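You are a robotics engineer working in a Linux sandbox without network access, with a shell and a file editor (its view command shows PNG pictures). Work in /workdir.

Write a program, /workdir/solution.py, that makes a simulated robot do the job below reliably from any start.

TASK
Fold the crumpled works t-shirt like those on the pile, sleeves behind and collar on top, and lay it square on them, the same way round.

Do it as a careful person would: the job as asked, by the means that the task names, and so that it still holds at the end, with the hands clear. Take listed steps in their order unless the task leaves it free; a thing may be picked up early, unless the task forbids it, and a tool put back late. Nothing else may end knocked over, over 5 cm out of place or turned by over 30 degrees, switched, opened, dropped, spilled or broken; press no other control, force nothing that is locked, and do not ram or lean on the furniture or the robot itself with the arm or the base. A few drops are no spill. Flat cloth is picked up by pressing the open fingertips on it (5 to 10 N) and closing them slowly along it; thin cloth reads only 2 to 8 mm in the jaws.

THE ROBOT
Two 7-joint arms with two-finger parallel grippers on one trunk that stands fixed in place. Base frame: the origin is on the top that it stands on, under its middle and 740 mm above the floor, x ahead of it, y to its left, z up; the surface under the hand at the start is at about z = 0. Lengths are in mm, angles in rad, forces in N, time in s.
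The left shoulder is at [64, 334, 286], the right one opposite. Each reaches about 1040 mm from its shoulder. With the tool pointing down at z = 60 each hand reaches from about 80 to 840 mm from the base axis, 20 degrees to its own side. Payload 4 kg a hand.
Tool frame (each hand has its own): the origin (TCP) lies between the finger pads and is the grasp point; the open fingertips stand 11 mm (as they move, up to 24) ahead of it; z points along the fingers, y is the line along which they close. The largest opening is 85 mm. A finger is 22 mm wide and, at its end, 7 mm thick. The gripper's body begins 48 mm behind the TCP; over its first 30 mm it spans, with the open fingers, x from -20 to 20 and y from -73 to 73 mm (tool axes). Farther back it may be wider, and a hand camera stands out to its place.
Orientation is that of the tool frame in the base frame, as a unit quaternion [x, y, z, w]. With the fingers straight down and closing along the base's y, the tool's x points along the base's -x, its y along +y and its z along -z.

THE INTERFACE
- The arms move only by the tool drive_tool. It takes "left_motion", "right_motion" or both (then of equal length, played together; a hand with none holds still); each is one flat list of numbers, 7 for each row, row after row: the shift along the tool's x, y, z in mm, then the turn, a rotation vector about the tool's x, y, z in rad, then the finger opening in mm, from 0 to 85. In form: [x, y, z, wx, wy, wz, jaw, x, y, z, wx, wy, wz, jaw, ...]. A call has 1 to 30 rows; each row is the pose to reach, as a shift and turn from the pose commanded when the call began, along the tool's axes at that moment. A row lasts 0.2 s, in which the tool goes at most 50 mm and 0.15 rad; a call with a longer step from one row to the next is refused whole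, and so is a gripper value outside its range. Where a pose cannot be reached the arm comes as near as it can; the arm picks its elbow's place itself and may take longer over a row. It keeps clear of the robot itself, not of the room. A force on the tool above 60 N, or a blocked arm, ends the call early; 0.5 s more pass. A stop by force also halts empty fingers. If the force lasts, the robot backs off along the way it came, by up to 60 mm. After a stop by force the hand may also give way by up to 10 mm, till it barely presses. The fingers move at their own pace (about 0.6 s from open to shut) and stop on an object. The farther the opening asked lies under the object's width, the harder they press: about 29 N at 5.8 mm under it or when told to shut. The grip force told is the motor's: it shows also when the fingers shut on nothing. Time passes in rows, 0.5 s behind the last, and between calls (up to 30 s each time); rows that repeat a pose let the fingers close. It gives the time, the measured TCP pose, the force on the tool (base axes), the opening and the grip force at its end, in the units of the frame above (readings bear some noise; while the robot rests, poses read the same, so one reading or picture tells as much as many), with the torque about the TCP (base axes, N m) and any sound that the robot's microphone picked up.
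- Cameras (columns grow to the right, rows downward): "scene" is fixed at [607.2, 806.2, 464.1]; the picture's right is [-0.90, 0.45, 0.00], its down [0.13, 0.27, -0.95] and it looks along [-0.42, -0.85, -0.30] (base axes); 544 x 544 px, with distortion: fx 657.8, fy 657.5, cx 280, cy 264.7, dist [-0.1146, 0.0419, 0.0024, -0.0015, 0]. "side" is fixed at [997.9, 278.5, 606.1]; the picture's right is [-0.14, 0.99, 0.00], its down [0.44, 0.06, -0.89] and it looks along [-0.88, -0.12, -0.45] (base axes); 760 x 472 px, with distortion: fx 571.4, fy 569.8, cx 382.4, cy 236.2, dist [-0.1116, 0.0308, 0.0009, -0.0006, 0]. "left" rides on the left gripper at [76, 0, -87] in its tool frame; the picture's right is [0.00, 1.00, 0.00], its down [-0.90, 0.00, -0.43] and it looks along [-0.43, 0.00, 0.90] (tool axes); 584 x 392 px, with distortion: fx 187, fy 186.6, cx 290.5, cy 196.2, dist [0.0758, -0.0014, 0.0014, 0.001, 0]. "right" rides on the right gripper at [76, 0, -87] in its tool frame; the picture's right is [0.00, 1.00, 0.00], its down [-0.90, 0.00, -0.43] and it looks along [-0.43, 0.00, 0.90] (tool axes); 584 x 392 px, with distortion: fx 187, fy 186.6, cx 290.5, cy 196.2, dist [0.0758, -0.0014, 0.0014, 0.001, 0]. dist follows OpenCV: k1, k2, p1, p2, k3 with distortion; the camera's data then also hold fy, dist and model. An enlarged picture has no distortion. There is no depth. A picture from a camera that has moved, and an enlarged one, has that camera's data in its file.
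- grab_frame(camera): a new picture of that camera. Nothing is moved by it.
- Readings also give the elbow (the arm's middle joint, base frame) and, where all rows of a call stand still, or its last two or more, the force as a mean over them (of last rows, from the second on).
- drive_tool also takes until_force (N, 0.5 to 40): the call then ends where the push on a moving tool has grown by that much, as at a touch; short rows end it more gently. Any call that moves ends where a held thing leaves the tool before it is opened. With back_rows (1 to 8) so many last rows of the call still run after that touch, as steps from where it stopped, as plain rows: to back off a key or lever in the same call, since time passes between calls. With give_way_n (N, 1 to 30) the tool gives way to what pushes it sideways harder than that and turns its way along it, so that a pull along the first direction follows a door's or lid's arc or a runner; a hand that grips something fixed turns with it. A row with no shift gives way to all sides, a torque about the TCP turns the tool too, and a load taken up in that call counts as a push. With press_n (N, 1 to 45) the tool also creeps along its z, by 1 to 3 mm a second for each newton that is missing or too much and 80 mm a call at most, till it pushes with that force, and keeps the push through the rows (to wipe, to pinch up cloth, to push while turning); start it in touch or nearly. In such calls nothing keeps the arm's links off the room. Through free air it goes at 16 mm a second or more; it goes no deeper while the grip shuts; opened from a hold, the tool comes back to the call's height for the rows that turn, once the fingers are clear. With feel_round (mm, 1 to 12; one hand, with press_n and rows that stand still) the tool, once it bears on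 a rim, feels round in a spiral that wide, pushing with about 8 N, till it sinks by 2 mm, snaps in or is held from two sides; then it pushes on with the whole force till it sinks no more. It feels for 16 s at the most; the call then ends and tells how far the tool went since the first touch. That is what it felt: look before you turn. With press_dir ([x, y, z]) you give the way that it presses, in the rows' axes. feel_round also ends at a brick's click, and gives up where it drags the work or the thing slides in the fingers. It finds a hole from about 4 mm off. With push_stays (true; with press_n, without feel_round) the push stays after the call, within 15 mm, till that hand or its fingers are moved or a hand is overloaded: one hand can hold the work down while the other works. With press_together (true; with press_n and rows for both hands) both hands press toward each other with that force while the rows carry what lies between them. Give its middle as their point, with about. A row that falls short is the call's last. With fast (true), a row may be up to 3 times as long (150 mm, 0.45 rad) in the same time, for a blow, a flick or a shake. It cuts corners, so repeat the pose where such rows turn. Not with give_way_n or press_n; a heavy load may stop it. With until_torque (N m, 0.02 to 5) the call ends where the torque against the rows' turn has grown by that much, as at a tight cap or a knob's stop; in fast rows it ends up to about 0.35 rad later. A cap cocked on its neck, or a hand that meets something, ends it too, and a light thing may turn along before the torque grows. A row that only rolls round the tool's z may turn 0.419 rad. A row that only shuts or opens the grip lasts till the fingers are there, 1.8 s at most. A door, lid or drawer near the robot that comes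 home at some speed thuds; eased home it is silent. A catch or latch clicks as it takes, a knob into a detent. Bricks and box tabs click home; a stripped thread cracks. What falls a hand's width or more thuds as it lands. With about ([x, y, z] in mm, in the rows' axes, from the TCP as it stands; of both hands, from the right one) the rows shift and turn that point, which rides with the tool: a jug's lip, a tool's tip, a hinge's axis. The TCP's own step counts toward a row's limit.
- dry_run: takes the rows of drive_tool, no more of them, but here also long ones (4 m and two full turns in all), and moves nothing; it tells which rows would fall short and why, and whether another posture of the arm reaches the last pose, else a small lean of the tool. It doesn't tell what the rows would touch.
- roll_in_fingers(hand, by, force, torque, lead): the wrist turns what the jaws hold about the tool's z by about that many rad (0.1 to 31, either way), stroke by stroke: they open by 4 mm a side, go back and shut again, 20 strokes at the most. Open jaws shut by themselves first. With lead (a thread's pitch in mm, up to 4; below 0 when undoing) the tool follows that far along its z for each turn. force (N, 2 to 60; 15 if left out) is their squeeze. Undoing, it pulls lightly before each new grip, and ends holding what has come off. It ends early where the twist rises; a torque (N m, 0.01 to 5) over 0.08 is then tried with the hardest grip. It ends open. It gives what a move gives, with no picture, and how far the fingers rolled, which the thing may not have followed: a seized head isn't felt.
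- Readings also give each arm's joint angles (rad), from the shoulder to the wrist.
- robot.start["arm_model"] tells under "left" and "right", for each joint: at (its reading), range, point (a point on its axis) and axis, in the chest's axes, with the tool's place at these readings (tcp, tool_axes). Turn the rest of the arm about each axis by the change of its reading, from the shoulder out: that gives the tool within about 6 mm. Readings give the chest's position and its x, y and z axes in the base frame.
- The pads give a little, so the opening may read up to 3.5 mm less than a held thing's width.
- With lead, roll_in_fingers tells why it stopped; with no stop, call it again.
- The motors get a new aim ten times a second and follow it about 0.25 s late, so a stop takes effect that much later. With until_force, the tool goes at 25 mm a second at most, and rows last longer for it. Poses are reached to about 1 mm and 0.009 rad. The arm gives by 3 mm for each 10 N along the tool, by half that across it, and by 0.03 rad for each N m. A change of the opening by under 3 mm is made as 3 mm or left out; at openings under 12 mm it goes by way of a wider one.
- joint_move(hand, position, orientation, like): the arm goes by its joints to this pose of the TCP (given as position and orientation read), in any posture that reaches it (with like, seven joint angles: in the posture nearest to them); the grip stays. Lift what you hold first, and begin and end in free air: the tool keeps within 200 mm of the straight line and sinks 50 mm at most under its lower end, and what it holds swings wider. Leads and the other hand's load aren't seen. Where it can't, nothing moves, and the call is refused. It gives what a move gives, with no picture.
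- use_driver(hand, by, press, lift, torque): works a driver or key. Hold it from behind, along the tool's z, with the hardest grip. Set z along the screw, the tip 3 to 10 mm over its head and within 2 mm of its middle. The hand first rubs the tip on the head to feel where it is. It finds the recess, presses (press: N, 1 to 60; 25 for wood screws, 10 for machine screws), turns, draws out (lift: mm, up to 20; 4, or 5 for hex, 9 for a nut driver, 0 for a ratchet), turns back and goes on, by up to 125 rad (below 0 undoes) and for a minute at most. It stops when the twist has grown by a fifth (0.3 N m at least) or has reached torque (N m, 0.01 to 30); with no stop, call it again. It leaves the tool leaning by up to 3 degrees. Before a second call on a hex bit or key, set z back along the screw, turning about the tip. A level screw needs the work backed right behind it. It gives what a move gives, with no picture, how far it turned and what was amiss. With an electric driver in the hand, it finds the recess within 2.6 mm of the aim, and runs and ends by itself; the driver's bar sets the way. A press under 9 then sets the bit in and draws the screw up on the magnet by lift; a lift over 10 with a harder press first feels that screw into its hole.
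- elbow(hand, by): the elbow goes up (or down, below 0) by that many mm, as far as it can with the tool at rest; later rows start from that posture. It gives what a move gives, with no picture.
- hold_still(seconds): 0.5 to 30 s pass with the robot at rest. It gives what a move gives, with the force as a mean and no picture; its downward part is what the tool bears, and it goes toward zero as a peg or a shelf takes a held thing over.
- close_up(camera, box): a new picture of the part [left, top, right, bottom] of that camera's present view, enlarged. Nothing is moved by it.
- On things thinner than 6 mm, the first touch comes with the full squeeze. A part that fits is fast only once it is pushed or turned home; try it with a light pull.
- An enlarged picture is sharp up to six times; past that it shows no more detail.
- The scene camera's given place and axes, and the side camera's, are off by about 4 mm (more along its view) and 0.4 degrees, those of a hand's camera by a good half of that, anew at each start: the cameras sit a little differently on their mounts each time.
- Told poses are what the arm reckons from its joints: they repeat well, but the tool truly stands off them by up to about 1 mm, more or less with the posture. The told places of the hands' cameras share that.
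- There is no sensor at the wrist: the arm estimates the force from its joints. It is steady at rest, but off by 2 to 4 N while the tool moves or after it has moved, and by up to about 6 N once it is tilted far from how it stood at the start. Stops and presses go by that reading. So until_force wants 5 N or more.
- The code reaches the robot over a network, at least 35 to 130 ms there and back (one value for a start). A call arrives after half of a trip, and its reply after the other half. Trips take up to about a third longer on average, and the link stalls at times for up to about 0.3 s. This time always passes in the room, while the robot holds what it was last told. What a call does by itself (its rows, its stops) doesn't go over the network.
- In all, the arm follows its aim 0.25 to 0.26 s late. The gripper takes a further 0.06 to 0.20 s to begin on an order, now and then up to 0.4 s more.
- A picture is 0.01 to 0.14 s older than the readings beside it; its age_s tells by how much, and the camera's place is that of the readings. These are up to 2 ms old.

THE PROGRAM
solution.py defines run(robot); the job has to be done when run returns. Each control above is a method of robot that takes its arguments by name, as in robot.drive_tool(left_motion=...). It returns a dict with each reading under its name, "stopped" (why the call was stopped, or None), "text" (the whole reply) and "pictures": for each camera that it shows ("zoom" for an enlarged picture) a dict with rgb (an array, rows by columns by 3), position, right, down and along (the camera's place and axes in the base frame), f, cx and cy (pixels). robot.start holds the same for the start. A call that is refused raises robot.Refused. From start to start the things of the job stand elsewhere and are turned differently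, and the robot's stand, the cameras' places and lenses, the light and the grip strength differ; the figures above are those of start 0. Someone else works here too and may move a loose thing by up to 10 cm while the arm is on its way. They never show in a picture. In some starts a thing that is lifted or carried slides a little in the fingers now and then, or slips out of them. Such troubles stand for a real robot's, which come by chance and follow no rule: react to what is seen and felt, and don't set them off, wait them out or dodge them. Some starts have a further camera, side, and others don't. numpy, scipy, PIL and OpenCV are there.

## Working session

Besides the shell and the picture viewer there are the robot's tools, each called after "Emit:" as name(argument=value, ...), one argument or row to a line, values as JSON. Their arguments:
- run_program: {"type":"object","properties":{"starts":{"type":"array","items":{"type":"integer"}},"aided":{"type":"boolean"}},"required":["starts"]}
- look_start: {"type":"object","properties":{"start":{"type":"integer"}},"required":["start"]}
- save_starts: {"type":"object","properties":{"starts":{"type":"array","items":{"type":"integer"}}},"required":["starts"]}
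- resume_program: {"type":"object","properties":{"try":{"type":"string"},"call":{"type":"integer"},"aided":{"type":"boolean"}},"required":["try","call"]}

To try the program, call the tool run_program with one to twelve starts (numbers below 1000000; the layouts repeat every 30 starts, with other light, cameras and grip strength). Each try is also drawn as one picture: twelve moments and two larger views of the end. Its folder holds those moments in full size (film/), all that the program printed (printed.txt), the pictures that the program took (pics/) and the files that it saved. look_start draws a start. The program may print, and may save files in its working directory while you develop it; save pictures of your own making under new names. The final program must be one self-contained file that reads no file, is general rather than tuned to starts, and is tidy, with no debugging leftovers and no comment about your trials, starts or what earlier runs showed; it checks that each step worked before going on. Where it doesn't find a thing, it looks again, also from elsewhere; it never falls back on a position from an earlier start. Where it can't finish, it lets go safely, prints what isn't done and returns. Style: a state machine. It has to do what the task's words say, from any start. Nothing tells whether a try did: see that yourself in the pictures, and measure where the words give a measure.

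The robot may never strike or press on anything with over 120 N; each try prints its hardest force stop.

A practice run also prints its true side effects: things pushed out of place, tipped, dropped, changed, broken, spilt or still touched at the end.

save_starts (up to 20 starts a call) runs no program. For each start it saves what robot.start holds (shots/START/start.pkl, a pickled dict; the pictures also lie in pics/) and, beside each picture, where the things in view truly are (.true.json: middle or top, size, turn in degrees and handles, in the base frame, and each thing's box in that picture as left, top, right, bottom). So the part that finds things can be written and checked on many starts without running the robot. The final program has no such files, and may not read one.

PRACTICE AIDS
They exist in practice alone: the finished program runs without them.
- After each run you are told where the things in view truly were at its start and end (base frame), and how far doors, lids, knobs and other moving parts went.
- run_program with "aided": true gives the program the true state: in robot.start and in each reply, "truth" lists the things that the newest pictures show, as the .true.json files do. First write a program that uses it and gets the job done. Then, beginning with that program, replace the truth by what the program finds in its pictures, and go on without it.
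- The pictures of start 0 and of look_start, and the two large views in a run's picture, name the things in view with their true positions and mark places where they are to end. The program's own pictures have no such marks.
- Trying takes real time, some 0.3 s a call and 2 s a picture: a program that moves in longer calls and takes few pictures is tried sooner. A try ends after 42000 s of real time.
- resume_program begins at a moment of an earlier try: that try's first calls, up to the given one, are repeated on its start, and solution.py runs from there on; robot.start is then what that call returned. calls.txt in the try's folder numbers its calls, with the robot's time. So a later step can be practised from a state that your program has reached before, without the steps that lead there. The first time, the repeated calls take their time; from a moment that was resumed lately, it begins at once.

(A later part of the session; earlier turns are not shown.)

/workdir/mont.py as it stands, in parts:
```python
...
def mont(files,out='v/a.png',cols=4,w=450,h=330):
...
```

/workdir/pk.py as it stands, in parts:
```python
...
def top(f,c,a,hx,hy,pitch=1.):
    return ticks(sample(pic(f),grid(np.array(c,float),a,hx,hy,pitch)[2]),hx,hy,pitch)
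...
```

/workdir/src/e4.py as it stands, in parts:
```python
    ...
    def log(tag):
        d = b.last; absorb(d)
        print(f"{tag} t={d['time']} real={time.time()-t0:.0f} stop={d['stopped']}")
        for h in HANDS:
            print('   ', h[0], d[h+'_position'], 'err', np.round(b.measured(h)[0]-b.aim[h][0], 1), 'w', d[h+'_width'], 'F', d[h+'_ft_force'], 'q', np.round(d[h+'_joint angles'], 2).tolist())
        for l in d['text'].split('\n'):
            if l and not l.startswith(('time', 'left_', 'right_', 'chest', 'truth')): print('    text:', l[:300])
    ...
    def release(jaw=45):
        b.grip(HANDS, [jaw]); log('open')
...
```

```bash
cd /workdir; sed -n 170,230p sim/mock.py; cat sheet.py pk.py mont.py geo.py; cat src/base0.py | head -90
```

```text
        gv=np.where(gv>0,gv*top,gv*186); gz=np.zeros(gu.shape); gz[1:-1,1:-1]=37; V=(pile+gu[...,None]*U+gv[...,None]*Vv+gz[...,None]*Z).reshape(-1,3); i=(np.arange(16)[:,None]*23+np.arange(22)).ravel()
        T=np.vstack([np.c_[i,i+1,i+24],np.c_[i,i+24,i+23]]); Vs.append(V); Ts.append(T+n); col.append(np.tile([58,85,145],(len(T),1)))
        V=np.vstack(Vs); T=np.vstack(Ts); col=np.vstack(col); uv,ok=proj(p,V); z=(V-o)@p['along']; zb,tid,bc=render(np.c_[uv,np.where(ok&(z>12),1/np.maximum(z,1),-1)],T,W,Hh)
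        m=(tid>=0)&(zb*dep>1); t=tid[m]; N=np.cross(V[T[:,1]]-V[T[:,0]],V[T[:,2]]-V[T[:,0]]); N/=np.linalg.norm(N,axis=1)[:,None]+1e-9; face=((o-V[T[:,0]])*N).sum(1)>0; N[~face]*=-1
        cc=col[t].astype(float); w=bc[m]; tc=np.minimum(t,len(c.T)-1); q=(c.uv[c.T[tc],:2]*w[...,None]).sum(1); front=(t<len(c.T))&(c.panel[tc]==0)&face[t]
        isp=t>=len(T)-len(Ts[-1]); P=(V[T[t]]*w[...,None]).sum(1)-pile; q[isp]=np.c_[P@U,P@Vv-186][isp]
        lg=(abs(np.hypot(q[:,0]+60,q[:,1]+235)-24)<8)|((abs(q[:,0]-35)<60)&(abs(q[:,1]+228)<8)&(q[:,0]%10<6)); cc[lg&(front|isp)]=(200,205,220)
        cc[(front|isp)&(abs(q[:,0]-30)<52)&(abs(q[:,1]+255)<4)]=(185,135,100)
        im[m]=cc*(.72+.38*N[t]@A([.25,.15,.95]))[:,None]
        return (cv2.GaussianBlur(im.astype('f4'),(0,0),.7)+s.rs.normal(0,2,im.shape)).clip(0,255).astype('u1')
    def picture(s,k,box=None):
        p=s.camera(k); W,Hh={'scene':(544,544),'side':(760,472)}.get(k,(584,392))
        if box is not None:
            l,t,r,b=box; g=min(W/(r-l),Hh/(b-t)); Hh-=1; p.update(f=p['f']*g,cx=W/2+(p['cx']-(l+r)/2)*g,cy=Hh/2+(p['cy']-(t+b)/2)*g)
            for x in('fy','dist','model'): p.pop(x)
        p['rgb']=s.draw(p,W,Hh); s.n+=1; cv2.imwrite(f'{s.out}/p{s.n:03d}_{k}.png',p['rgb'][...,::-1]); return p
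    def grab_frame(s,camera):
        s.enter(); d={'stopped':None,'text':'','pictures':{camera:s.picture(camera)}}
        if s.aided: d['truth']=s.truth()
        return s.leave(d)
    def close_up(s,camera,box): s.enter(); return s.leave({'stopped':None,'text':'','pictures':{'zoom':s.picture(camera,box)}})
    def sheet(s,name,t0=0,t1=1e9,n=24,eye=(1500,-250,1150),at=(300,0,330),f=330,size=(300,300),cols=6):
        fr=[x for x in s.film if t0<=x[5]<=t1]; fr=[fr[int(round(i))] for i in np.linspace(0,len(fr)-1,n)]; al=A(at,float)-eye; al/=np.linalg.norm(al); r=np.cross(al,Z); r/=np.linalg.norm(r)
        p=dict(position=A(eye,float),along=al,right=r,down=np.cross(al,r),f=f*size[0]/300,cx=size[0]/2,cy=size[1]/2)
        ims=[cv2.putText(s.draw(p,*size,x),f'{x[5]:.0f}',(3,14),0,.5,(255,0,0)) for x in fr]
        cv2.imwrite(name,np.vstack([np.hstack(ims[i:i+cols]) for i in range(0,n,cols)])[...,::-1])
if __name__=='__main__':
    import runpy,traceback,shutil
    prog=os.path.abspath(sys.argv[1]); st=int(sys.argv[2]); seed=int(sys.argv[3]); out=f'/tmp/mock/{st}_{seed}'; shutil.rmtree(out,ignore_errors=True)
    m=Mock(st,seed,out,aided='aided' in sys.argv); t0=time.time(); run=runpy.run_path(prog)['run']; m.cpu=time.process_time()
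    try: run(m)
    except Exception: traceback.print_exc()
    m.wait(1.); print(f'end t={m.t:.0f} real={time.time()-t0:.0f}'); m.sheet(out+'/film.png'); m.rays={}; pickle.dump(m.__dict__,open(out+'/m.pkl','wb'))
import pickle,json,numpy as np,cv2,sys,glob
def load(s): return pickle.load(open(f'shots/{s}/start.pkl','rb'))
def truth(s):
    T={}
    for f in glob.glob(f'shots/{s}/pics/*.true.json'):
        for t in json.load(open(f))['things']:
            T[(t['name'],tuple(t['centre']))]=t
    return list(T.values())
if __name__=='__main__':
  for g in range(5):
    rows=[]
    for s in range(g*6,g*6+6):
        d=load(s); ims=[]
        for c in ['scene','side','right','left']:
            if c in d['pictures']:
                im=d['pictures'][c]['rgb']; 
            else: im=np.zeros((472,760,3),np.uint8)
            W={'scene':300,'side':440,'right':440,'left':440}[c]
            ims.append(cv2.resize(im,(W,295),interpolation=cv2.INTER_AREA))
        r=np.hstack(ims); cv2.putText(r,str(s),(5,25),0,1,(255,0,0),2); rows.append(r)
    cv2.imwrite(f'v/sheet{g}.png',np.vstack(rows)[...,::-1])
  for s in range(30):
    d=load(s)
    print(s,list(d['pictures']),d['left_position'],d['right_position'],d['pictures']['scene']['position'], d['pictures']['side']['position'] if 'side' in d['pictures'] else '')
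    for t in truth(s): print('    ',t['name'],t['centre'],t.get('size',''),t.get('yaw',''),t.get('top_z',''),t.get('lies_open',''))
import json,cv2,numpy as np,sys
sys.path.insert(0,'/workdir/src')
from lib import *
def pic(f):
    f=f.replace('.png',''); p=json.load(open(f+'.json')); p['rgb']=cv2.imread(f+'.png')[...,::-1].copy()
    for k in('position','right','down','along'): p[k]=np.array(p[k],float)
    return p
def ticks(im,hx,hy,pitch):
    im=np.ascontiguousarray(im[...,::-1])
    for x in range(-1000,1001,100):
        if abs(x)<=hx: cv2.putText(im,str(x),(int((x+hx)/pitch)-12,10),0,.35,(0,0,255))
        if abs(x)<=hy: cv2.putText(im,str(x),(0,int((hy-x)/pitch)+4),0,.35,(0,0,255))
        for y in range(-1000,1001,100): cv2.drawMarker(im,(int((x+hx)/pitch),int((hy-y)/pitch)),(0,0,255),0,5)
    return im
def top(f,c,a,hx,hy,pitch=1.):
    return ticks(sample(pic(f),grid(np.array(c,float),a,hx,hy,pitch)[2]),hx,hy,pitch)
def wall(f,c,a,hx,hy,pitch=1.):
    x,y,_=grid(vec(0,0,0),0,hx,hy,pitch); return ticks(sample(pic(f),np.array(c,float)+x[...,None]*heading(a)+y[...,None]*UP),hx,hy,pitch)
import sys,cv2,glob,numpy as np
def mont(files,out='v/a.png',cols=4,w=450,h=330):
    ims=[]
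    for f in files:
        im=cv2.imread(f) if isinstance(f,str) else f; k=min(w/im.shape[1],h/im.shape[0]); im=cv2.resize(im,None,fx=k,fy=k,interpolation=cv2.INTER_AREA if k<1 else cv2.INTER_CUBIC)[:h,:w]
        c=np.zeros((h,w,3),'u1'); c[:im.shape[0],:im.shape[1]]=im
        if isinstance(f,str): cv2.putText(c,f.replace('runs/','').replace('pics/','').replace('.png','').replace('start',''),(3,14),0,.45,(0,0,255))
        ims.append(c)
    while len(ims)%cols: ims.append(ims[0]*0)
    cv2.imwrite(out,np.vstack([np.hstack(ims[i:i+cols]) for i in range(0,len(ims),cols)]))
if __name__=='__main__': mont(sys.argv[2:],cols=int(sys.argv[1]),w=1800//int(sys.argv[1]),h=1260//int(sys.argv[1]))
import numpy as np,cv2
def proj(p,P):
    P=np.asarray(P,float); d=P-np.asarray(p['position'])
    z=d@np.asarray(p['along']); zz=np.where(z>1e-6,z,1e-6)
    x=d@np.asarray(p['right'])/zz; y=d@np.asarray(p['down'])/zz
    k=p.get('dist'); r2=x*x+y*y
    if k is not None:
        k1,k2,p1,p2,k3=k; rad=1+k1*r2+k2*r2*r2+k3*r2**3
        x,y=x*rad+2*p1*x*y+p2*(r2+2*x*x), y*rad+p1*(r2+2*y*y)+2*p2*x*y
    u=p['f']*x+p['cx']; v=p.get('fy',p['f'])*y+p['cy']
    ok=(z>1)&(r2<(6 if p['f']<300 else 1.2))
    return np.stack([u,v],-1),ok
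def ortho(p,x0,x1,y0,y1,s,z=0):
    # image: up = +x, left = +y
    X,Y=np.meshgrid(np.arange(x1,x0,-s),np.arange(y1,y0,-s),indexing='ij')
    uv,ok=proj(p,np.stack([X,Y,np.full(X.shape,z)],-1))
    uv[~ok]=-1
    return cv2.remap(p['rgb'],uv[...,0].astype('f4'),uv[...,1].astype('f4'),cv2.INTER_LINEAR)
import time, pickle
import numpy as np, cv2
from scipy.spatial.transform import Rotation as Rot, Slerp
A=np.array
def unit(v): v=A(v,float); return v/np.linalg.norm(v)
def frame(z,y):
    z=unit(z); y=A(y,float); y=unit(y-z*(y@z)); return np.column_stack([np.cross(y,z),y,z])
def down(yaw=0.): return frame([0,0,-1],[-np.sin(yaw),np.cos(yaw),0])
def aim(az,pitch,roll=0.):
    """tool pointing toward azimuth az, pitch from straight down (0) to level (pi/2); jaws close level at roll 0"""
    return Rot.from_euler('z',az).as_matrix()@Rot.from_euler('y',-pitch).as_matrix()@down()@Rot.from_euler('z',roll).as_matrix()
def rodr(a,t):
    K=A([[0,-a[2],a[1]],[a[2],0,-a[0]],[-a[1],a[0],0]]); return np.eye(3)+np.sin(t)*K+(1-np.cos(t))*K@K
class Arm:
    def __init__(s,m,chest):
        s.q0=A(m['at']); s.lo,s.hi=A(m['range']).T; s.P=A(m['point'])+chest; s.ax=A([unit(a) for a in m['axis']])
        s.tcp=A(m['tcp'])+chest; u,_,v=np.linalg.svd(A(m['tool_axes']).T); s.R0=u@v
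    def fk(s,q):
        R=np.eye(3); t=np.zeros(3); P=[]; W=[]
        for i in range(7):
            P.append(R@s.P[i]+t); W.append(R@s.ax[i]); Q=rodr(s.ax[i],q[i]-s.q0[i]); t=t+R@(s.P[i]-Q@s.P[i]); R=R@Q
        return R@s.tcp+t,R@s.R0,A(P),A(W)
    def ik(s,p,R,q,up=True,n=60):
        q=A(q,float)
        for it in range(n):
            t,Rc,P,W=s.fk(q); e=np.r_[(p-t)/300,Rot.from_matrix(R@Rc.T).as_rotvec()]
            J=np.vstack([np.cross(W,t-P).T/300,W.T]); Ji=J.T@np.linalg.inv(J@J.T+2e-3*np.eye(6)); dq=Ji@e
            if up and it<n-15: g=np.zeros(7); g[2]=-.3*q[2]; dq+=g-Ji@(J@g)
            elif np.abs(e).max()<2e-3: break
            q=np.clip(q+dq*min(1,.4/max(1e-9,np.abs(dq).max())),s.lo+.03,s.hi-.03)
        return q,np.linalg.norm(e)
    def best(s,p,R):
        d=A(p)-s.P[1]; az=np.arctan2(d[1],d[0])*s.ax[0][2]; out=[]
        for q7 in(-2,0,2):
            for q6 in (1.,-1.):
                q,e=s.ik(A(p,float),R,[az,.4,0,1.5,0,q6,q7]); out.append((e*100+abs(q[2])+.5*abs(q[4])+.1*abs(q[6]),q,e))
        return min(out,key=lambda o:o[0])[1:]
class Bot:
    def __init__(s,robot):
        s.r=robot; s.last=robot.start; s.jaw={'left':85.,'right':85.}; s.n=0; s.t0=time.time(); s.pics={}
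        if 'arm_model' in robot.start: s.arm={h:Arm(robot.start['arm_model'][h],A(robot.start['chest position'])) for h in s.jaw}
        s.truth=robot.start.get('truth',[])
    def pose(s,h): return A(s.last[h+'_position'],float),Rot.from_quat(s.last[h+'_orientation']).as_matrix()
    def shirt(s):
        return [t for t in (s.last.get('truth') or s.truth) if t['name']=='works t-shirt'][0]
    def log(s,tag):
        d=s.last
        print(f"{tag} t={d['time']} real={time.time()-s.t0:.0f} L={d['left_position']} w={d['left_width']} F={d['left_ft_force']} R={d['right_position']} w={d['right_width']} F={d['right_ft_force']} stop={d['stopped']}")
        for l in d['text'].split('\n'):
            if not l.startswith(('time','left','right','chest','truth')): print('    text:',l[:300])
        for t in d.get('truth',[]) or []:
            if t['name']=='works t-shirt': print('   ',t['own_corners'],t['neck'],t['lies_open'])
    def rows(s,paths,**kw):
        n=max(len(p) for p in paths.values())
        for i in range(0,n,30):
            a={}
            for h,p in paths.items():
                p0,R0=s.pose(h); out=[]
                for k in range(i,min(n,i+30)):
                    q,R,j=p[min(k,len(p)-1)]
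                    out+=list(R0.T@(q-p0))+list(Rot.from_matrix(R0.T@R).as_rotvec())+[j]
                    s.jaw[h]=j
                a[h+'_motion']=[float(x) for x in out]
            s.last=s.r.drive_tool(**a,**kw)
            if s.last['stopped']: print('STOP',s.last['stopped']); break
        return s.last
    def go(s,step=45.,turn=.135,jaw={},nmin=1,kw={},**ways):
        cur={h:s.pose(h) for h in ways}; paths={h:[] for h in ways}
        for k in range(max(len(w) for w in ways.values())):
            tg={}
            for h,w in ways.items():
                p,R=w[min(k,len(w)-1)]; tg[h]=(cur[h][0] if p is None else A(p,float),cur[h][1] if R is None else R)
            n=max(nmin,*[int(np.ceil(max(np.linalg.norm(tg[h][0]-cur[h][0])/step,Rot.from_matrix(cur[h][1].T@tg[h][1]).magnitude()/turn))) for h in ways])
            for h in ways:
                w=Rot.from_matrix(cur[h][1].T@tg[h][1]).as_rotvec()
                for i in range(1,n+1):
                    paths[h].append((cur[h][0]+(tg[h][0]-cur[h][0])*i/n,cur[h][1]@Rot.from_rotvec(w*i/n).as_matrix(),jaw.get(h,s.jaw[h])))
            cur=tg
        return s.rows(paths,**kw)
    def jm(s,h,p,R):
        q,e=s.arm[h].best(p,R)
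        try: s.last=s.r.joint_move(hand=h,position=[float(x) for x in p],orientation=[float(x) for x in Rot.from_matrix(R).as_quat()],like=[float(x) for x in q])
        except s.r.Refused as x: print('REFUSED',x)
        print('jm',h,np.round(q,2),round(e,3),s.last[h+'_joint angles'])
    def grip(s,h,js,**kw):
        p,R=s.pose(h); return s.rows({h:[(p,R,float(j)) for j in js]},**kw)
    def snap(s,*cams):
        for c in cams:
            d=s.r.grab_frame(camera=c); s.pics[c]=d['pictures'][c]
            if d.get('truth'): s.truth=d['truth']
```

View /workdir/start0/pics/000_scene.png

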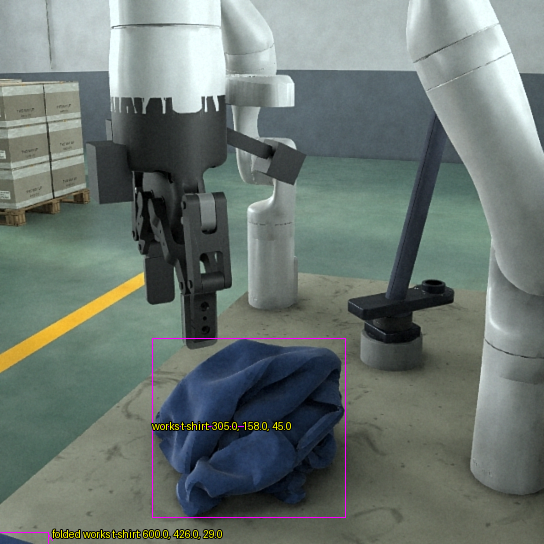

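View /workdir/runs/006_start15/film.png

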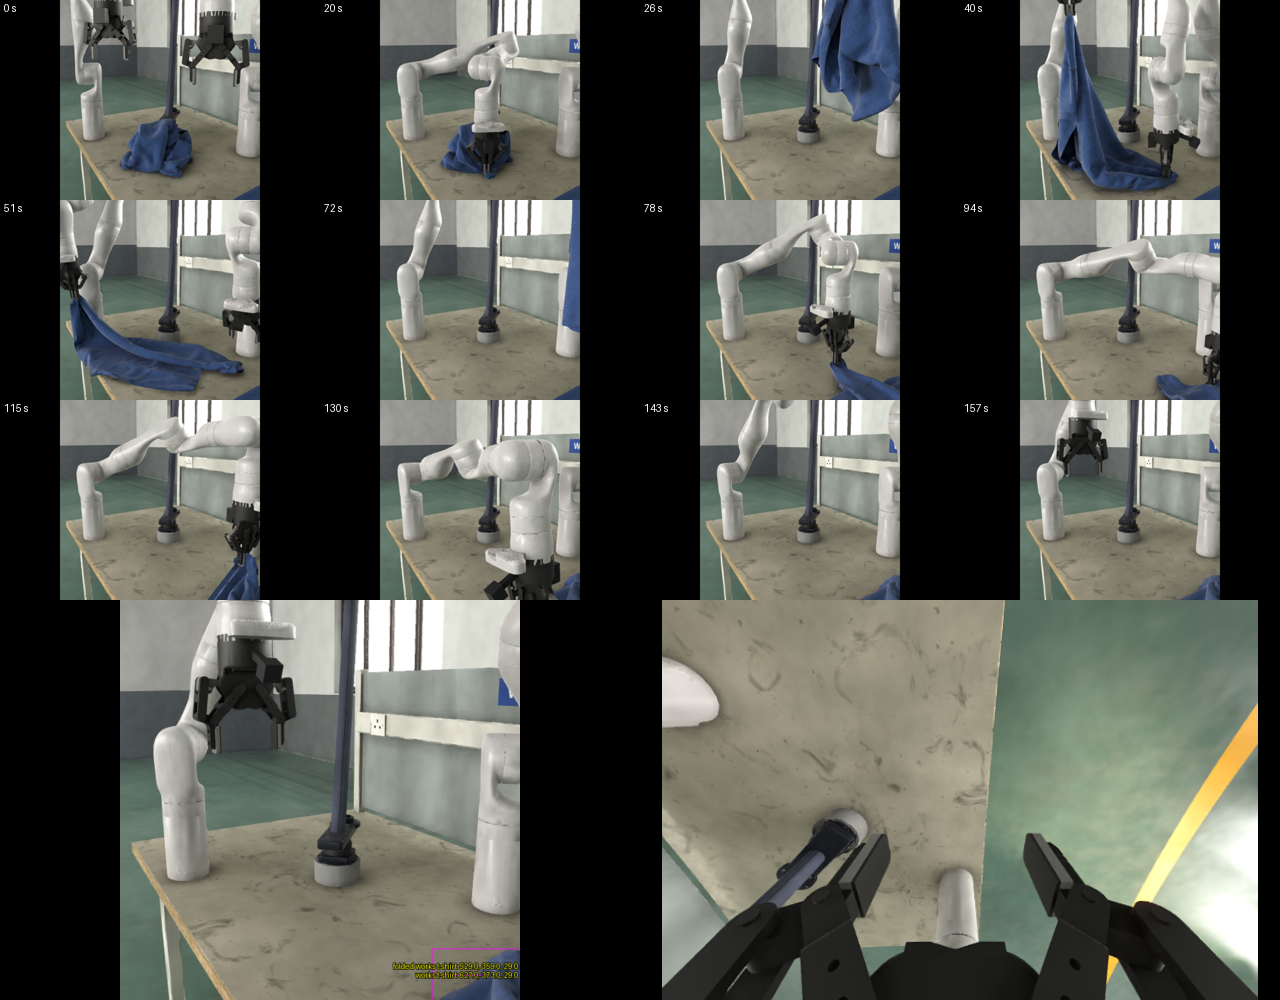

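```bash
cd /workdir
ls runs/006_start15/pics | grep png | tr '\n' ' '; echo; grep -v "^    [lr] " runs/006_start15/log.txt | cut -c1-220 | head -90
```

```text
000_left.png 000_right.png 000_scene.png 000_side.png 005_right.png 012_left.png 013_right.png 014_side.png 015_scene.png 019_left.png 020_side.png 021_scene.png 026_left.png 029_side.png 030_scene.png 031_right.png 032_left.png 038_left.png 039_side.png 040_scene.png 045_left.png 048_side.png 049_scene.png 050_left.png 051_right.png 057_left.png 058_right.png 059_side.png 060_scene.png 061_zoom.png 068_left.png 069_right.png 071_side.png 072_scene.png 073_left.png 074_right.png 081_left.png 082_right.png 083_side.png 084_scene.png 085_zoom.png 092_left.png 093_right.png 096_side.png 097_scene.png 098_left.png 099_right.png 101_side.png 102_scene.png 105_left.png 106_right.png 107_side.png 108_scene.png 109_zoom.png 
VAR 5 right along False wide 40
park t=5.6 real=14 stop=None
above t=13.0 real=32 stop=None
    T [[170.0, 18.0, 55.0], [218.0, -59.0, 1.0], [175.0, -6.0, 1.0], [302.0, 59.0, 1.0]] [220.0, 27.0, 4.0] 0.13 133.0 pile [530.0, 356.0, 29.0] 46.0
    pinch right [291.  55.   2.] 0.31 lean 0.0
down t=15.1 real=67 stop=None
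    text: right joints allow a turn about the tool's z of: [0.349, -3.491]
press t=16.9 real=180 stop=None
    text: right joints allow a turn about the tool's z of: [0.349, -3.491]
shut t=19.5 real=363 stop=None
    text: right joints allow a turn about the tool's z of: [0.349, -3.491]
hang t=25.1 real=650 stop=None
    text: left joints allow a turn about the tool's z of: [2.269, -4.189]
    text: right joints allow a turn about the tool's z of: [3.316, -2.793]
    T [[321.0, 206.0, 392.0], [259.0, 204.0, 179.0], [310.0, 109.0, 299.0], [315.0, 182.0, 944.0]] [375.0, 198.0, 641.0] 0.09 953.0 pile [530.0, 356.0, 29.0] 46.0
diag 765.0 span 645.0 low 1
lay t=29.4 real=870 stop=None
    text: right joints allow a turn about the tool's z of: [3.316, -3.316]
hover t=33.4 real=1042 stop=None
    text: left joints allow a turn about the tool's z of: [5.236, -0.873]
    T [[265.0, -14.0, 16.0], [252.0, 181.0, 2.0], [279.0, -6.0, 1.0], [321.0, -104.0, 486.0]] [345.0, -110.0, 127.0] 0.22 500.0 pile [530.0, 356.0, 29.0] 46.0
    seen tip [288. 210.   8.] true [252. 181.   2.]
    pinch left [288. 185.   2.] 1.57 lean -0.08
down t=35.6 real=1137 stop=None
    text: left joints allow a turn about the tool's z of: [6.283, -2.269]
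press t=37.4 real=1227 stop=None
    text: left joints allow a turn about the tool's z of: [6.283, -2.269]
shut t=40.2 real=1400 stop=None
    text: left joints allow a turn about the tool's z of: [6.283, -2.269]
    T [[266.0, -14.0, 16.0], [277.0, 180.0, 1.0], [279.0, -6.0, 1.0], [321.0, -103.0, 486.0]] [346.0, -108.0, 127.0] 0.21 500.0 pile [530.0, 356.0, 29.0] 46.0
diag t=45.4 real=1676 stop=None
    text: left joints allow a turn about the tool's z of: [2.618, -3.491]
    text: right joints allow a turn about the tool's z of: [3.84, -2.618]
    T [[394.0, 117.0, 291.0], [433.0, 369.0, 566.0], [443.0, 210.0, 175.0], [439.0, -302.0, 601.0]] [441.0, -131.0, 284.0] 0.16 616.0 pile [530.0, 356.0, 29.0] 46.0
drop 445.0
lay2 t=49.6 real=1895 stop=None
    text: left joints allow a turn about the tool's z of: [4.887, -4.887]
    text: right joints allow a turn about the tool's z of: [2.793, -2.269]
let go t=51.5 real=1988 stop=None
    text: left joints allow a turn about the tool's z of: [4.887, -4.887]
rise t=52.9 real=2061 stop=None
    text: left joints allow a turn about the tool's z of: [3.84, -5.585]
hover t=55.5 real=2192 stop=None
    text: left joints allow a turn about the tool's z of: [4.712, -2.618]
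    T [[226.0, 22.0, 1.0], [212.0, 279.0, 1.0], [365.0, 125.0, 1.0], [191.0, -328.0, 195.0]] [300.0, -217.0, -15.0] 0.4 217.0 pile [530.0, 356.0, 29.0] 46.0
    seen tip [381.  58.   8.] true [365. 125.   1.]
    pinch left [356.  58.   2.] 0.0 lean 0.0
down t=57.6 real=2312 stop=None
    text: left joints allow a turn about the tool's z of: [4.887, -3.316]
press t=59.4 real=2416 stop=None
    text: left joints allow a turn about the tool's z of: [4.887, -3.316]
shut t=66.4 real=2844 stop=None
    text: left joints allow a turn about the tool's z of: [4.887, -3.316]
    T [[226.0, 22.0, 2.0], [212.0, 279.0, 1.0], [368.0, 98.0, 1.0], [191.0, -328.0, 195.0]] [315.0, -204.0, -13.0] 0.4 217.0 pile [530.0, 356.0, 29.0] 46.0
T t=72.4 real=3177 stop=None
    text: left joints allow a turn about the tool's z of: [2.094, -4.363]
    text: right joints allow a turn about the tool's z of: [1.396, -4.712]
    T [[335.0, 278.0, 197.0], [625.0, 594.0, 168.0], [760.0, 613.0, 656.0], [282.0, 180.0, 674.0]] [569.0, 417.0, 597.0] 0.15 704.0 pile [530.0, 356.0, 29.0] 46.0
drop 517.5
rough t=78.0 real=3565 stop=None
    text: left joints allow a turn about the tool's z of: [1.92, -4.189]
    text: right joints allow a turn about the tool's z of: [1.92, -4.887]
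open t=80.4 real=3673 stop=None
    text: left joints allow a turn about the tool's z of: [1.92, -4.363]
    text: right joints allow a turn about the tool's z of: [1.92, -4.887]
look1 t=86.7 real=3689 stop=None
    text: left joints allow a turn about the tool's z of: [5.76, -0.873]
    text: right joints allow a turn about the tool's z of: [4.189, -2.793]
    T [[305.0, 318.0, 3.0], [558.0, 629.0, 2.0], [753.0, 581.0, 22.0], [314.0, 156.0, 7.0]] [624.0, 341.0, 49.0] 0.43 64.0 pile [530.0, 356.0, 29.0] 46.0
    shoulder left 245.0 64.0
    shoulder right -165.0 162.0
over t=91.1 real=3710 stop=None
    text: left joints allow a turn about the tool's z of: [3.665, -2.793]
    text: right joints allow a turn about the tool's z of: [2.967, -0.524]
    pinch left [672. 560.   5.] 0.79 lean 0.0
    pinch right [313. 340.   5.] 0.79 lean 0.0
down t=93.7 real=3782 stop=None
    text: left joints allow a turn about the tool's z of: [3.84, -0.698]
    text: right joints allow a turn about the tool's z of: [2.793, -3.316]
press t=95.5 real=3887 stop=None
    text: left joints allow a turn about the tool's z of: [3.84, -1.222]
    text: right joints allow a turn about the tool's z of: [2.793, -3.316]
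shut t=102.5 real=4366 stop=None
    text: left joints allow a turn about the tool's z of: [3.84, -0.873]
    text: right joints allow a turn about the tool's z of: [2.793, -3.316]
    T [[293.0, 327.0, 9.0], [544.0, 632.0, 2.0], [745.0, 624.0, 24.0], [307.0, 161.0, 8.0]] [614.0, 352.0, 49.0] 0.41 63.0 pile [529.0, 358.0, 29.0] 46.0
hang2 t=107.2 real=4625 stop=None
    text: left joints allow a turn about the tool's z of: [3.491, -2.793]
    text: right joints allow a turn about the tool's z of: [2.967, -3.142]
    T [[321.0, 339.0, 774.0], [382.0, 461.0, 454.0], [667.0, 684.0, 759.0], [449.0, 408.0, 317.0]] [647.0, 618.0, 568.0] 0.14 828.0 pile [529.0, 358.0, 29.0] 46.0
```

```bash
cd /workdir; python3 - <<'E'
from pk import *
from mont import mont
import glob
ims=[]
for s in (7,8,11,12,13,15,18,24,27):
    f=sorted(glob.glob(f'runs/006_start{s}/pics/*_zoom.png'))
    if not f: continue
    n=int(f[0].split('/')[-1][:3]); g=glob.glob(f'runs/006_start{s}/pics/{n-4:03d}_left.png') or glob.glob(f'runs/006_start{s}/pics/{n-3:03d}_left.png')
    if g:
        im=top(g[0],(530,356,20),np.pi/4,450,330,1.5); cv2.putText(im,str(s),(30,30),0,.8,(0,0,255),2); ims.append(im)
mont(ims,cols=3,w=600,h=440)
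E
```

```text
(no output)
```

View /workdir/v/a.png

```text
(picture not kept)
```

```bash
cd /workdir; python3 - <<'E'
import re,glob
for s in (7,8,11,12,15,24):
    L=open(f'runs/006_start{s}/log.txt').read().split('\n'); tp=0
    for i,l in enumerate(L):
        m=re.match(r'(\S+.*) t=([\d.]+) real=(\d+) stop=(.*)',l)
        if m:
            t=float(m[2])
            if m[1] in('down','press','shut','open','let go'):
                r=[]
                for k in(1,2):
                    q=re.match(r'\s+(\w) \[(.*?)\] err .* w ([\d.]+) F \[(.*?)\]',L[i+k]); z=float(q[2].split(',')[2])
                    if z<120: r.append(f'{q[1]} z={z} w={q[3]} F={q[4]}')
                print(s,m[1],round(t-tp,1),*r,m[4][:30] if m[4]!='None' else '')
            tp=t
E
```

```text
7 down 2.0 l z=33.7 w=50.4 F=-0.3, 2.1, 0.1 
7 press 1.8 l z=26.2 w=50.4 F=0.0, 0.4, 5.7 
7 shut 2.9 l z=28.2 w=4.8 F=0.8, 1.8, 6.5 
7 down 2.3 r z=31.4 w=60.5 F=0.0, 0.2, 0.1 
7 press 1.8 r z=21.3 w=60.5 F=-1.1, 0.2, 5.9 
7 shut 3.2 r z=26.5 w=4.0 F=0.0, 1.7, 5.7 
7 let go 1.5 l z=31.9 w=4.4 F=0.2, -1.1, 6.0 r z=39.7 w=70.4 F=0.1, 1.1, -0.8 
7 down 2.3 l z=31.9 w=4.4 F=0.1, -1.0, 5.9 r z=30.2 w=60.5 F=1.4, 1.1, -1.2 
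7 press 1.8 l z=31.9 w=4.4 F=0.1, -1.0, 5.9 r z=24.2 w=60.5 F=-1.0, -0.4, 6.8 
7 shut 2.9 l z=31.9 w=4.4 F=0.2, -1.2, 5.9 r z=29.9 w=4.8 F=0.1, 3.7, 7.9 
7 open 3.2 l z=65.1 w=45.1 F=-1.2, 2.2, 1.4 r z=69.4 w=44.4 F=0.1, -0.2, 1.2 
7 down 2.0 l z=30.0 w=60.1 F=-0.1, 1.8, -0.8 r z=28.1 w=60.1 F=1.4, 1.2, 0.4 
7 press 1.9 l z=18.9 w=60.7 F=-2.1, -0.2, 7.6 r z=18.9 w=60.5 F=-1.1, -1.0, 4.8 
7 shut 7.4 l z=24.1 w=0.0 F=-0.5, 1.3, 7.0 r z=24.0 w=0.0 F=0.2, -0.2, 6.7 
7 open 1.3 l z=73.9 w=45.5 F=0.5, 0.9, -0.2 r z=73.9 w=45.5 F=-0.2, -0.7, 0.0 
7 down 2.4 l z=73.0 w=60.5 F=0.0, 1.6, 0.2 r z=75.0 w=60.5 F=0.7, -0.6, 0.4 
7 press 1.9 l z=56.6 w=60.5 F=0.5, 1.7, -0.7 r z=60.4 w=60.5 F=-0.1, 1.1, 1.8 
7 shut 1.8 l z=59.3 w=0.0 F=0.3, 2.9, 6.5 r z=59.5 w=0.0 F=-1.7, -1.2, 6.2 
7 open 1.5 l z=83.7 w=45.1 F=2.0, 1.7, 0.3 r z=81.7 w=45.1 F=-1.6, 0.4, 1.8 
8 down 2.0 r z=34.4 w=50.4 F=-0.7, -1.5, 1.4 
8 press 1.7 r z=29.4 w=50.4 F=0.1, -1.6, 4.2 
8 shut 3.2 r z=28.0 w=4.0 F=0.6, -0.4, 5.7 
8 down 2.0 l z=32.8 w=60.4 F=-0.7, -0.4, 0.6 
8 press 1.7 l z=23.3 w=60.4 F=-1.9, 0.7, 1.5 
8 shut 2.7 l z=27.4 w=8.4 F=-1.3, 0.1, 8.6 
8 let go 1.3 r z=-186.2 w=2.8 F=1.8, -0.6, -0.3 
8 down 2.1 r z=-186.2 w=2.8 F=2.2, -0.3, -0.3 
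8 press 0.7 r z=-186.2 w=2.8 F=2.2, -0.4, -0.3 
8 shut 1.8 r z=-186.2 w=2.8 F=2.1, -0.3, -0.4 
8 open 1.3 
8 down 1.8 l z=39.8 w=60.4 F=-1.2, 0.2, 0.9 r z=35.9 w=60.4 F=0.4, -2.4, 1.3 
8 press 1.7 l z=23.7 w=60.4 F=-1.3, 1.2, 0.5 r z=24.7 w=60.4 F=0.7, -1.5, 2.3 
8 shut 2.4 l z=23.8 w=0.0 F=-2.3, 2.7, 6.6 r z=24.3 w=0.0 F=1.1, -1.4, 6.4 
8 open 1.9 l z=68.5 w=44.4 F=0.1, 0.0, -0.3 r z=68.2 w=45.6 F=0.0, -1.3, -0.1 
8 down 2.5 l z=68.4 w=60.0 F=-0.5, -0.1, -0.2 r z=70.1 w=60.4 F=-0.4, -0.1, 0.7 
8 press 1.7 l z=55.4 w=60.4 F=-0.6, 0.2, 4.7 r z=58.5 w=60.4 F=0.1, -1.1, 1.5 
8 shut 1.9 l z=60.0 w=24.0 F=-0.3, 0.9, 3.3 r z=60.7 w=24.4 F=0.1, -1.1, 2.1 stopped in row 2 (left hand): 
8 open 1.7 l z=82.1 w=44.8 F=-0.7, 1.5, 0.1 r z=80.6 w=44.8 F=-0.7, -2.8, -0.6 
11 down 1.8 l z=33.2 w=50.4 F=-1.0, -1.4, 0.7 
11 press 1.7 l z=26.1 w=50.8 F=-1.7, -1.5, 5.5 
11 shut 2.4 l z=28.1 w=5.5 F=-0.5, 2.5, 7.6 
11 down 2.0 r z=32.7 w=60.5 F=-0.7, -1.3, 0.4 
11 press 1.8 r z=26.4 w=60.7 F=-0.7, -1.1, 4.0 
11 shut 3.0 r z=31.5 w=7.6 F=0.0, -1.1, 8.1 
11 let go 1.9 l z=27.4 w=3.9 F=-1.0, -1.4, 4.4 r z=53.2 w=69.9 F=-0.5, -0.6, -0.4 
11 down 2.3 l z=27.4 w=3.9 F=-1.1, -1.1, 4.1 r z=25.3 w=60.0 F=1.1, 0.5, 2.8 
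11 press 1.7 l z=27.4 w=3.9 F=-1.0, -1.4, 4.2 r z=23.4 w=61.2 F=1.2, -0.5, 7.1 
11 shut 7.0 l z=27.4 w=3.9 F=-1.1, -1.3, 4.3 r z=28.8 w=6.9 F=-0.5, -1.4, 6.6 
11 open 1.1 l z=66.7 w=45.3 F=-1.7, -0.1, -1.0 r z=69.1 w=44.4 F=-0.4, 0.7, -0.4 
11 down 2.6 l z=29.0 w=60.0 F=1.0, -0.9, -1.9 r z=29.8 w=60.5 F=-0.9, -0.5, -1.1 
11 press 1.7 l z=21.1 w=60.7 F=-2.3, -1.4, 6.7 r z=21.5 w=61.6 F=-0.4, -1.7, 6.3 
11 shut 7.2 l z=26.6 w=7.1 F=-0.6, -1.0, 6.9 r z=27.7 w=6.9 F=1.7, -1.6, 7.5 
11 open 1.2 l z=65.0 w=44.4 F=-1.0, -0.4, -2.2 r z=66.0 w=44.9 F=-0.5, -1.3, -0.7 
11 down 2.1 l z=66.2 w=60.0 F=-0.9, -0.8, 0.4 r z=66.1 w=59.1 F=-0.2, -0.7, 0.7 
11 press 1.7 l z=56.2 w=60.5 F=-0.1, -0.7, 3.3 r z=64.3 w=59.6 F=-1.2, -2.4, 6.1 
11 shut 7.0 l z=60.1 w=0.0 F=0.2, 1.9, 7.0 r z=65.0 w=7.1 F=-4.0, -2.9, 6.3 
11 open 1.8 l z=83.1 w=45.5 F=0.1, -0.2, -0.5 r z=82.6 w=44.9 F=-1.4, -1.2, -2.3 
12 down 2.1 r z=33.5 w=50.5 F=0.9, -1.0, -0.1 
12 press 1.9 r z=25.8 w=50.8 F=0.4, -0.9, 7.0 
12 shut 2.5 r z=28.8 w=4.9 F=1.3, 0.2, 6.7 
12 down 2.2 l z=32.4 w=60.5 F=-1.0, -1.4, 0.8 
12 press 1.8 l z=25.7 w=60.8 F=-0.5, -1.7, 5.7 
12 shut 6.9 l z=31.5 w=8.1 F=2.0, -1.9, 6.9 
12 let go 2.2 r z=-201.2 w=3.5 F=1.5, 0.3, -2.1 
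12 down 2.6 r z=-201.3 w=3.5 F=1.4, 0.2, -2.1 
12 press 2.1 r z=-201.2 w=3.5 F=1.4, 0.1, -2.0 
12 shut 2.6 r z=-201.2 w=3.5 F=1.5, 0.2, -2.0 
12 open 1.8 
12 down 1.9 l z=32.5 w=60.5 F=0.0, -0.1, 0.5 r z=35.4 w=60.5 F=-0.1, -0.4, 2.4 
12 press 1.8 l z=18.6 w=60.8 F=-1.2, -1.1, 4.3 r z=31.9 w=60.8 F=0.0, -0.3, 5.4 
12 shut 1.4 l z=22.4 w=42.1 F=0.3, -1.0, 0.2 r z=32.2 w=42.1 F=0.0, -0.4, 3.1 stopped in row 1 (left hand): 
12 open 2.0 l z=72.7 w=45.6 F=0.8, -0.8, -0.1 r z=69.9 w=45.6 F=1.2, 0.1, -0.8 
12 down 1.6 l z=75.2 w=60.5 F=11.8, 27.0, 4.8 r z=73.2 w=60.5 F=-8.3, -26.2, -5.5 
12 press 2.9 l z=59.0 w=60.5 F=1.3, -0.7, -0.7 r z=53.6 w=62.1 F=8.3, -3.3, 0.1 stopped in row 6 (left hand): 
12 shut 2.5 l z=58.1 w=0.0 F=-0.1, -0.2, 8.7 r z=59.1 w=0.0 F=-0.5, -3.1, 6.4 
12 open 1.4 l z=85.6 w=45.6 F=15.6, 52.4, 0.8 r z=98.4 w=45.6 F=-14.3, -54.6, -1.6 
15 down 2.1 r z=33.4 w=50.4 F=-0.9, -0.7, 1.0 
15 press 1.8 r z=24.9 w=50.8 F=-0.6, -0.8, 5.3 
15 shut 2.6 r z=27.1 w=4.0 F=-1.6, 0.1, 7.0 
15 down 2.2 l z=30.7 w=60.5 F=-1.0, 0.2, 1.4 
15 press 1.8 l z=24.4 w=60.5 F=0.6, 0.7, 3.6 
15 shut 2.8 l z=28.9 w=6.4 F=0.2, 0.9, 7.2 
15 let go 1.9 
15 down 2.1 l z=30.1 w=60.5 F=-0.6, -1.0, 0.6 
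15 press 1.8 l z=21.0 w=60.7 F=-0.5, -1.0, 5.7 
15 shut 7.0 l z=26.6 w=6.8 F=0.6, -0.7, 6.7 
15 open 2.4 l z=69.3 w=45.1 F=0.2, -0.6, 1.1 r z=71.5 w=44.9 F=-1.8, 0.3, 1.0 
15 down 2.6 l z=32.4 w=60.1 F=-0.6, -0.2, 0.8 r z=30.5 w=60.7 F=0.3, -0.1, -0.5 
15 press 1.8 l z=23.7 w=60.7 F=-2.1, -0.6, 4.8 r z=20.1 w=61.6 F=0.8, -0.4, 4.1 
15 shut 7.0 l z=28.8 w=7.7 F=1.0, -0.6, 6.9 r z=25.4 w=6.4 F=0.8, -1.5, 7.3 
15 open 1.3 l z=69.5 w=44.9 F=0.5, 0.1, -0.1 r z=69.5 w=45.1 F=-0.4, 0.7, 0.0 
15 down 1.8 l z=72.0 w=40.0 F=-0.7, -0.3, 0.8 r z=72.1 w=39.6 F=0.5, -0.4, -0.4 
15 press 1.8 l z=59.6 w=40.0 F=0.1, -0.5, 4.4 r z=67.0 w=40.5 F=-0.3, -0.4, 6.0 
15 shut 6.6 l z=59.9 w=0.0 F=-1.1, -1.7, 7.1 r z=64.9 w=0.0 F=-1.8, -0.3, 6.8 
15 open 1.4 l z=83.4 w=45.5 F=-0.3, -0.6, -0.6 r z=82.3 w=44.9 F=0.2, -0.7, -0.6 
24 down 1.8 r z=33.6 w=50.4 F=-0.3, 0.2, 1.4 
24 press 1.8 r z=26.9 w=50.4 F=-0.3, 0.2, 4.2 
24 shut 2.2 r z=28.2 w=4.8 F=-1.4, -0.4, 6.5 
24 down 2.8 l z=31.7 w=60.5 F=1.8, -1.0, 0.5 
24 press 1.8 l z=26.4 w=60.5 F=-2.0, -0.5, 5.4 
24 shut 6.5 l z=30.8 w=6.0 F=0.0, -1.3, 7.0 
24 let go 1.2 
24 down 2.2 l z=30.3 w=60.5 F=0.4, 0.2, 2.6 
24 press 1.7 l z=21.8 w=60.5 F=1.9, -0.9, 3.4 
24 shut 7.0 l z=26.5 w=6.4 F=0.7, -1.1, 5.9 
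24 open 2.6 l z=68.1 w=45.3 F=-1.1, -0.7, 0.4 r z=69.8 w=45.3 F=-0.1, -0.9, -0.1 
24 down 2.6 l z=31.7 w=60.5 F=-0.4, -0.7, -1.1 r z=31.4 w=60.0 F=0.1, 0.3, 1.3 
24 press 1.8 l z=21.6 w=60.7 F=0.9, -0.2, 6.6 r z=22.2 w=60.0 F=0.6, -0.2, 2.0 
24 shut 6.9 l z=27.1 w=3.2 F=1.0, -1.7, 6.9 r z=25.9 w=5.3 F=0.2, -2.9, 7.6 
24 open 1.7 l z=-174.7 w=44.9 F=0.3, -3.7, 2.7 r z=104.4 w=45.5 F=-0.7, -2.1, -1.8 
24 down 1.7 l z=80.1 w=40.5 F=-0.3, 0.3, 0.8 r z=78.8 w=40.5 F=-0.4, -0.2, -1.3 
24 press 1.8 l z=70.2 w=40.5 F=1.5, -1.8, 1.8 r z=61.8 w=40.5 F=-0.3, -0.8, 5.0 
24 shut 2.0 l z=64.6 w=0.0 F=0.8, -1.3, 0.0 r z=61.0 w=0.0 F=-1.1, -2.0, 5.5 
24 open 1.3 l z=83.1 w=45.3 F=0.3, -2.7, 1.0 r z=79.1 w=45.3 F=1.4, -1.7, -0.1 
```

```bash
cd /workdir; grep -h "stopped in" runs/006_start*/log.txt | cut -c1-330 | sed 's/t=[0-9.]* real=[0-9]*//' | sort | uniq | head -30; python3 - <<'E'
from pk import *
from mont import mont
import glob
ims=[]
for s in (7,8,11,12,13,15,18,24,27,9,23,26):
    fs=sorted(glob.glob(f'runs/006_start{s}/pics/*.png'))
    fs=[f for f in fs if not f.split('/')[-1].startswith('000')]
    ims.append(fs[1])
mont(ims,cols=4,w=450,h=302)
E
```

```text
    text: stopped in row 1 (left hand): the arm was blocked; the commanded pose is now the measured one
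    text: stopped in row 1 (left hand): the force on the tool changed by as much as was asked; the commanded pose now lies on the row's line, as far along as the tool got
    text: stopped in row 1 (left hand): the held thing left the tool; the commanded pose is now the measured one
    text: stopped in row 12 (left hand): the arm was blocked (arm near the other arm); the commanded pose is now the measured one
    text: stopped in row 15 (left hand): the force on the tool passed its limit at 80 N (the readings are from after the stop); the commanded pose is now the measured one
    text: stopped in row 15 (left hand): the force on the tool passed its limit at 85 N (the readings are from after the stop); the commanded pose is now the measured one
    text: stopped in row 15 (left hand): the force on the tool passed its limit at 89 N (the readings are from after the stop); the commanded pose is now the measured one
    text: stopped in row 16 (left hand): the force on the tool passed its limit at 101 N (the readings are from after the stop); the commanded pose is now the measured one
    text: stopped in row 16 (left hand): the force on the tool passed its limit at 105 N (the readings are from after the stop); the commanded pose is now the measured one
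    text: stopped in row 16 (left hand): the force on the tool passed its limit at 73 N (the readings are from after the stop); the commanded pose is now the measured one
    text: stopped in row 16 (left hand): the force on the tool passed its limit at 82 N (the readings are from after the stop); the commanded pose is now the measured one
    text: stopped in row 16 (left hand): the force on the tool passed its limit at 90 N (the readings are from after the stop); the commanded pose is now the measured one
    text: stopped in row 16 (right hand): the force on the tool passed its limit at 88 N (the readings are from after the stop); the commanded pose is now the measured one
    text: stopped in row 17 (right hand): the held thing left the tool; the commanded pose is now the measured one
    text: stopped in row 2 (left hand): the arm was blocked (arm near the other arm); the commanded pose is now the measured one
    text: stopped in row 2 (left hand): the force on the tool passed its limit at 65 N (the readings are from after the stop) (hand on the other arm); the commanded pose is now the measured one
    text: stopped in row 2 (left hand): the held thing left the tool; the commanded pose is now the measured one
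    text: stopped in row 2 (right hand): the force on the tool passed its limit at 60 N (the readings are from after the stop); the commanded pose is now the measured one
    text: stopped in row 2 (right hand): the force on the tool passed its limit at 62 N (the readings are from after the stop); the commanded pose is now the measured one
    text: stopped in row 2 (right hand): the force on the tool passed its limit at 68 N (the readings are from after the stop); the commanded pose is now the measured one
    text: stopped in row 2 (right hand): the force on the tool passed its limit at 70 N (the readings are from after the stop); the commanded pose is now the measured one
    text: stopped in row 2 (right hand): the force on the tool passed its limit at 71 N (the readings are from after the stop); the commanded pose is now the measured one
    text: stopped in row 2 (right hand): the force on the tool passed its limit at 72 N (the readings are from after the stop); the commanded pose is now the measured one
    text: stopped in row 2 (right hand): the force on the tool passed its limit at 73 N (the readings are from after the stop); the commanded pose is now the measured one
    text: stopped in row 2 (right hand): the force on the tool passed its limit at 81 N (the readings are from after the stop); the commanded pose is now the measured one
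    text: stopped in row 2 (right hand): the force on the tool passed its limit at 82 N (the readings are from after the stop); the commanded pose is now the measured one
    text: stopped in row 2 (right hand): the force on the tool passed its limit at 88 N (the readings are from after the stop); the commanded pose is now the measured one
    text: stopped in row 2 (right hand): the force on the tool passed its limit at 89 N (the readings are from after the stop); the commanded pose is now the measured one
    text: stopped in row 21 (right hand): the force on the tool passed its limit at 72 N (the readings are from after the stop); the commanded pose is now the measured one
    text: stopped in row 21 (right hand): the force on the tool passed its limit at 90 N (the readings are from after the stop); the commanded pose is now the measured one
```

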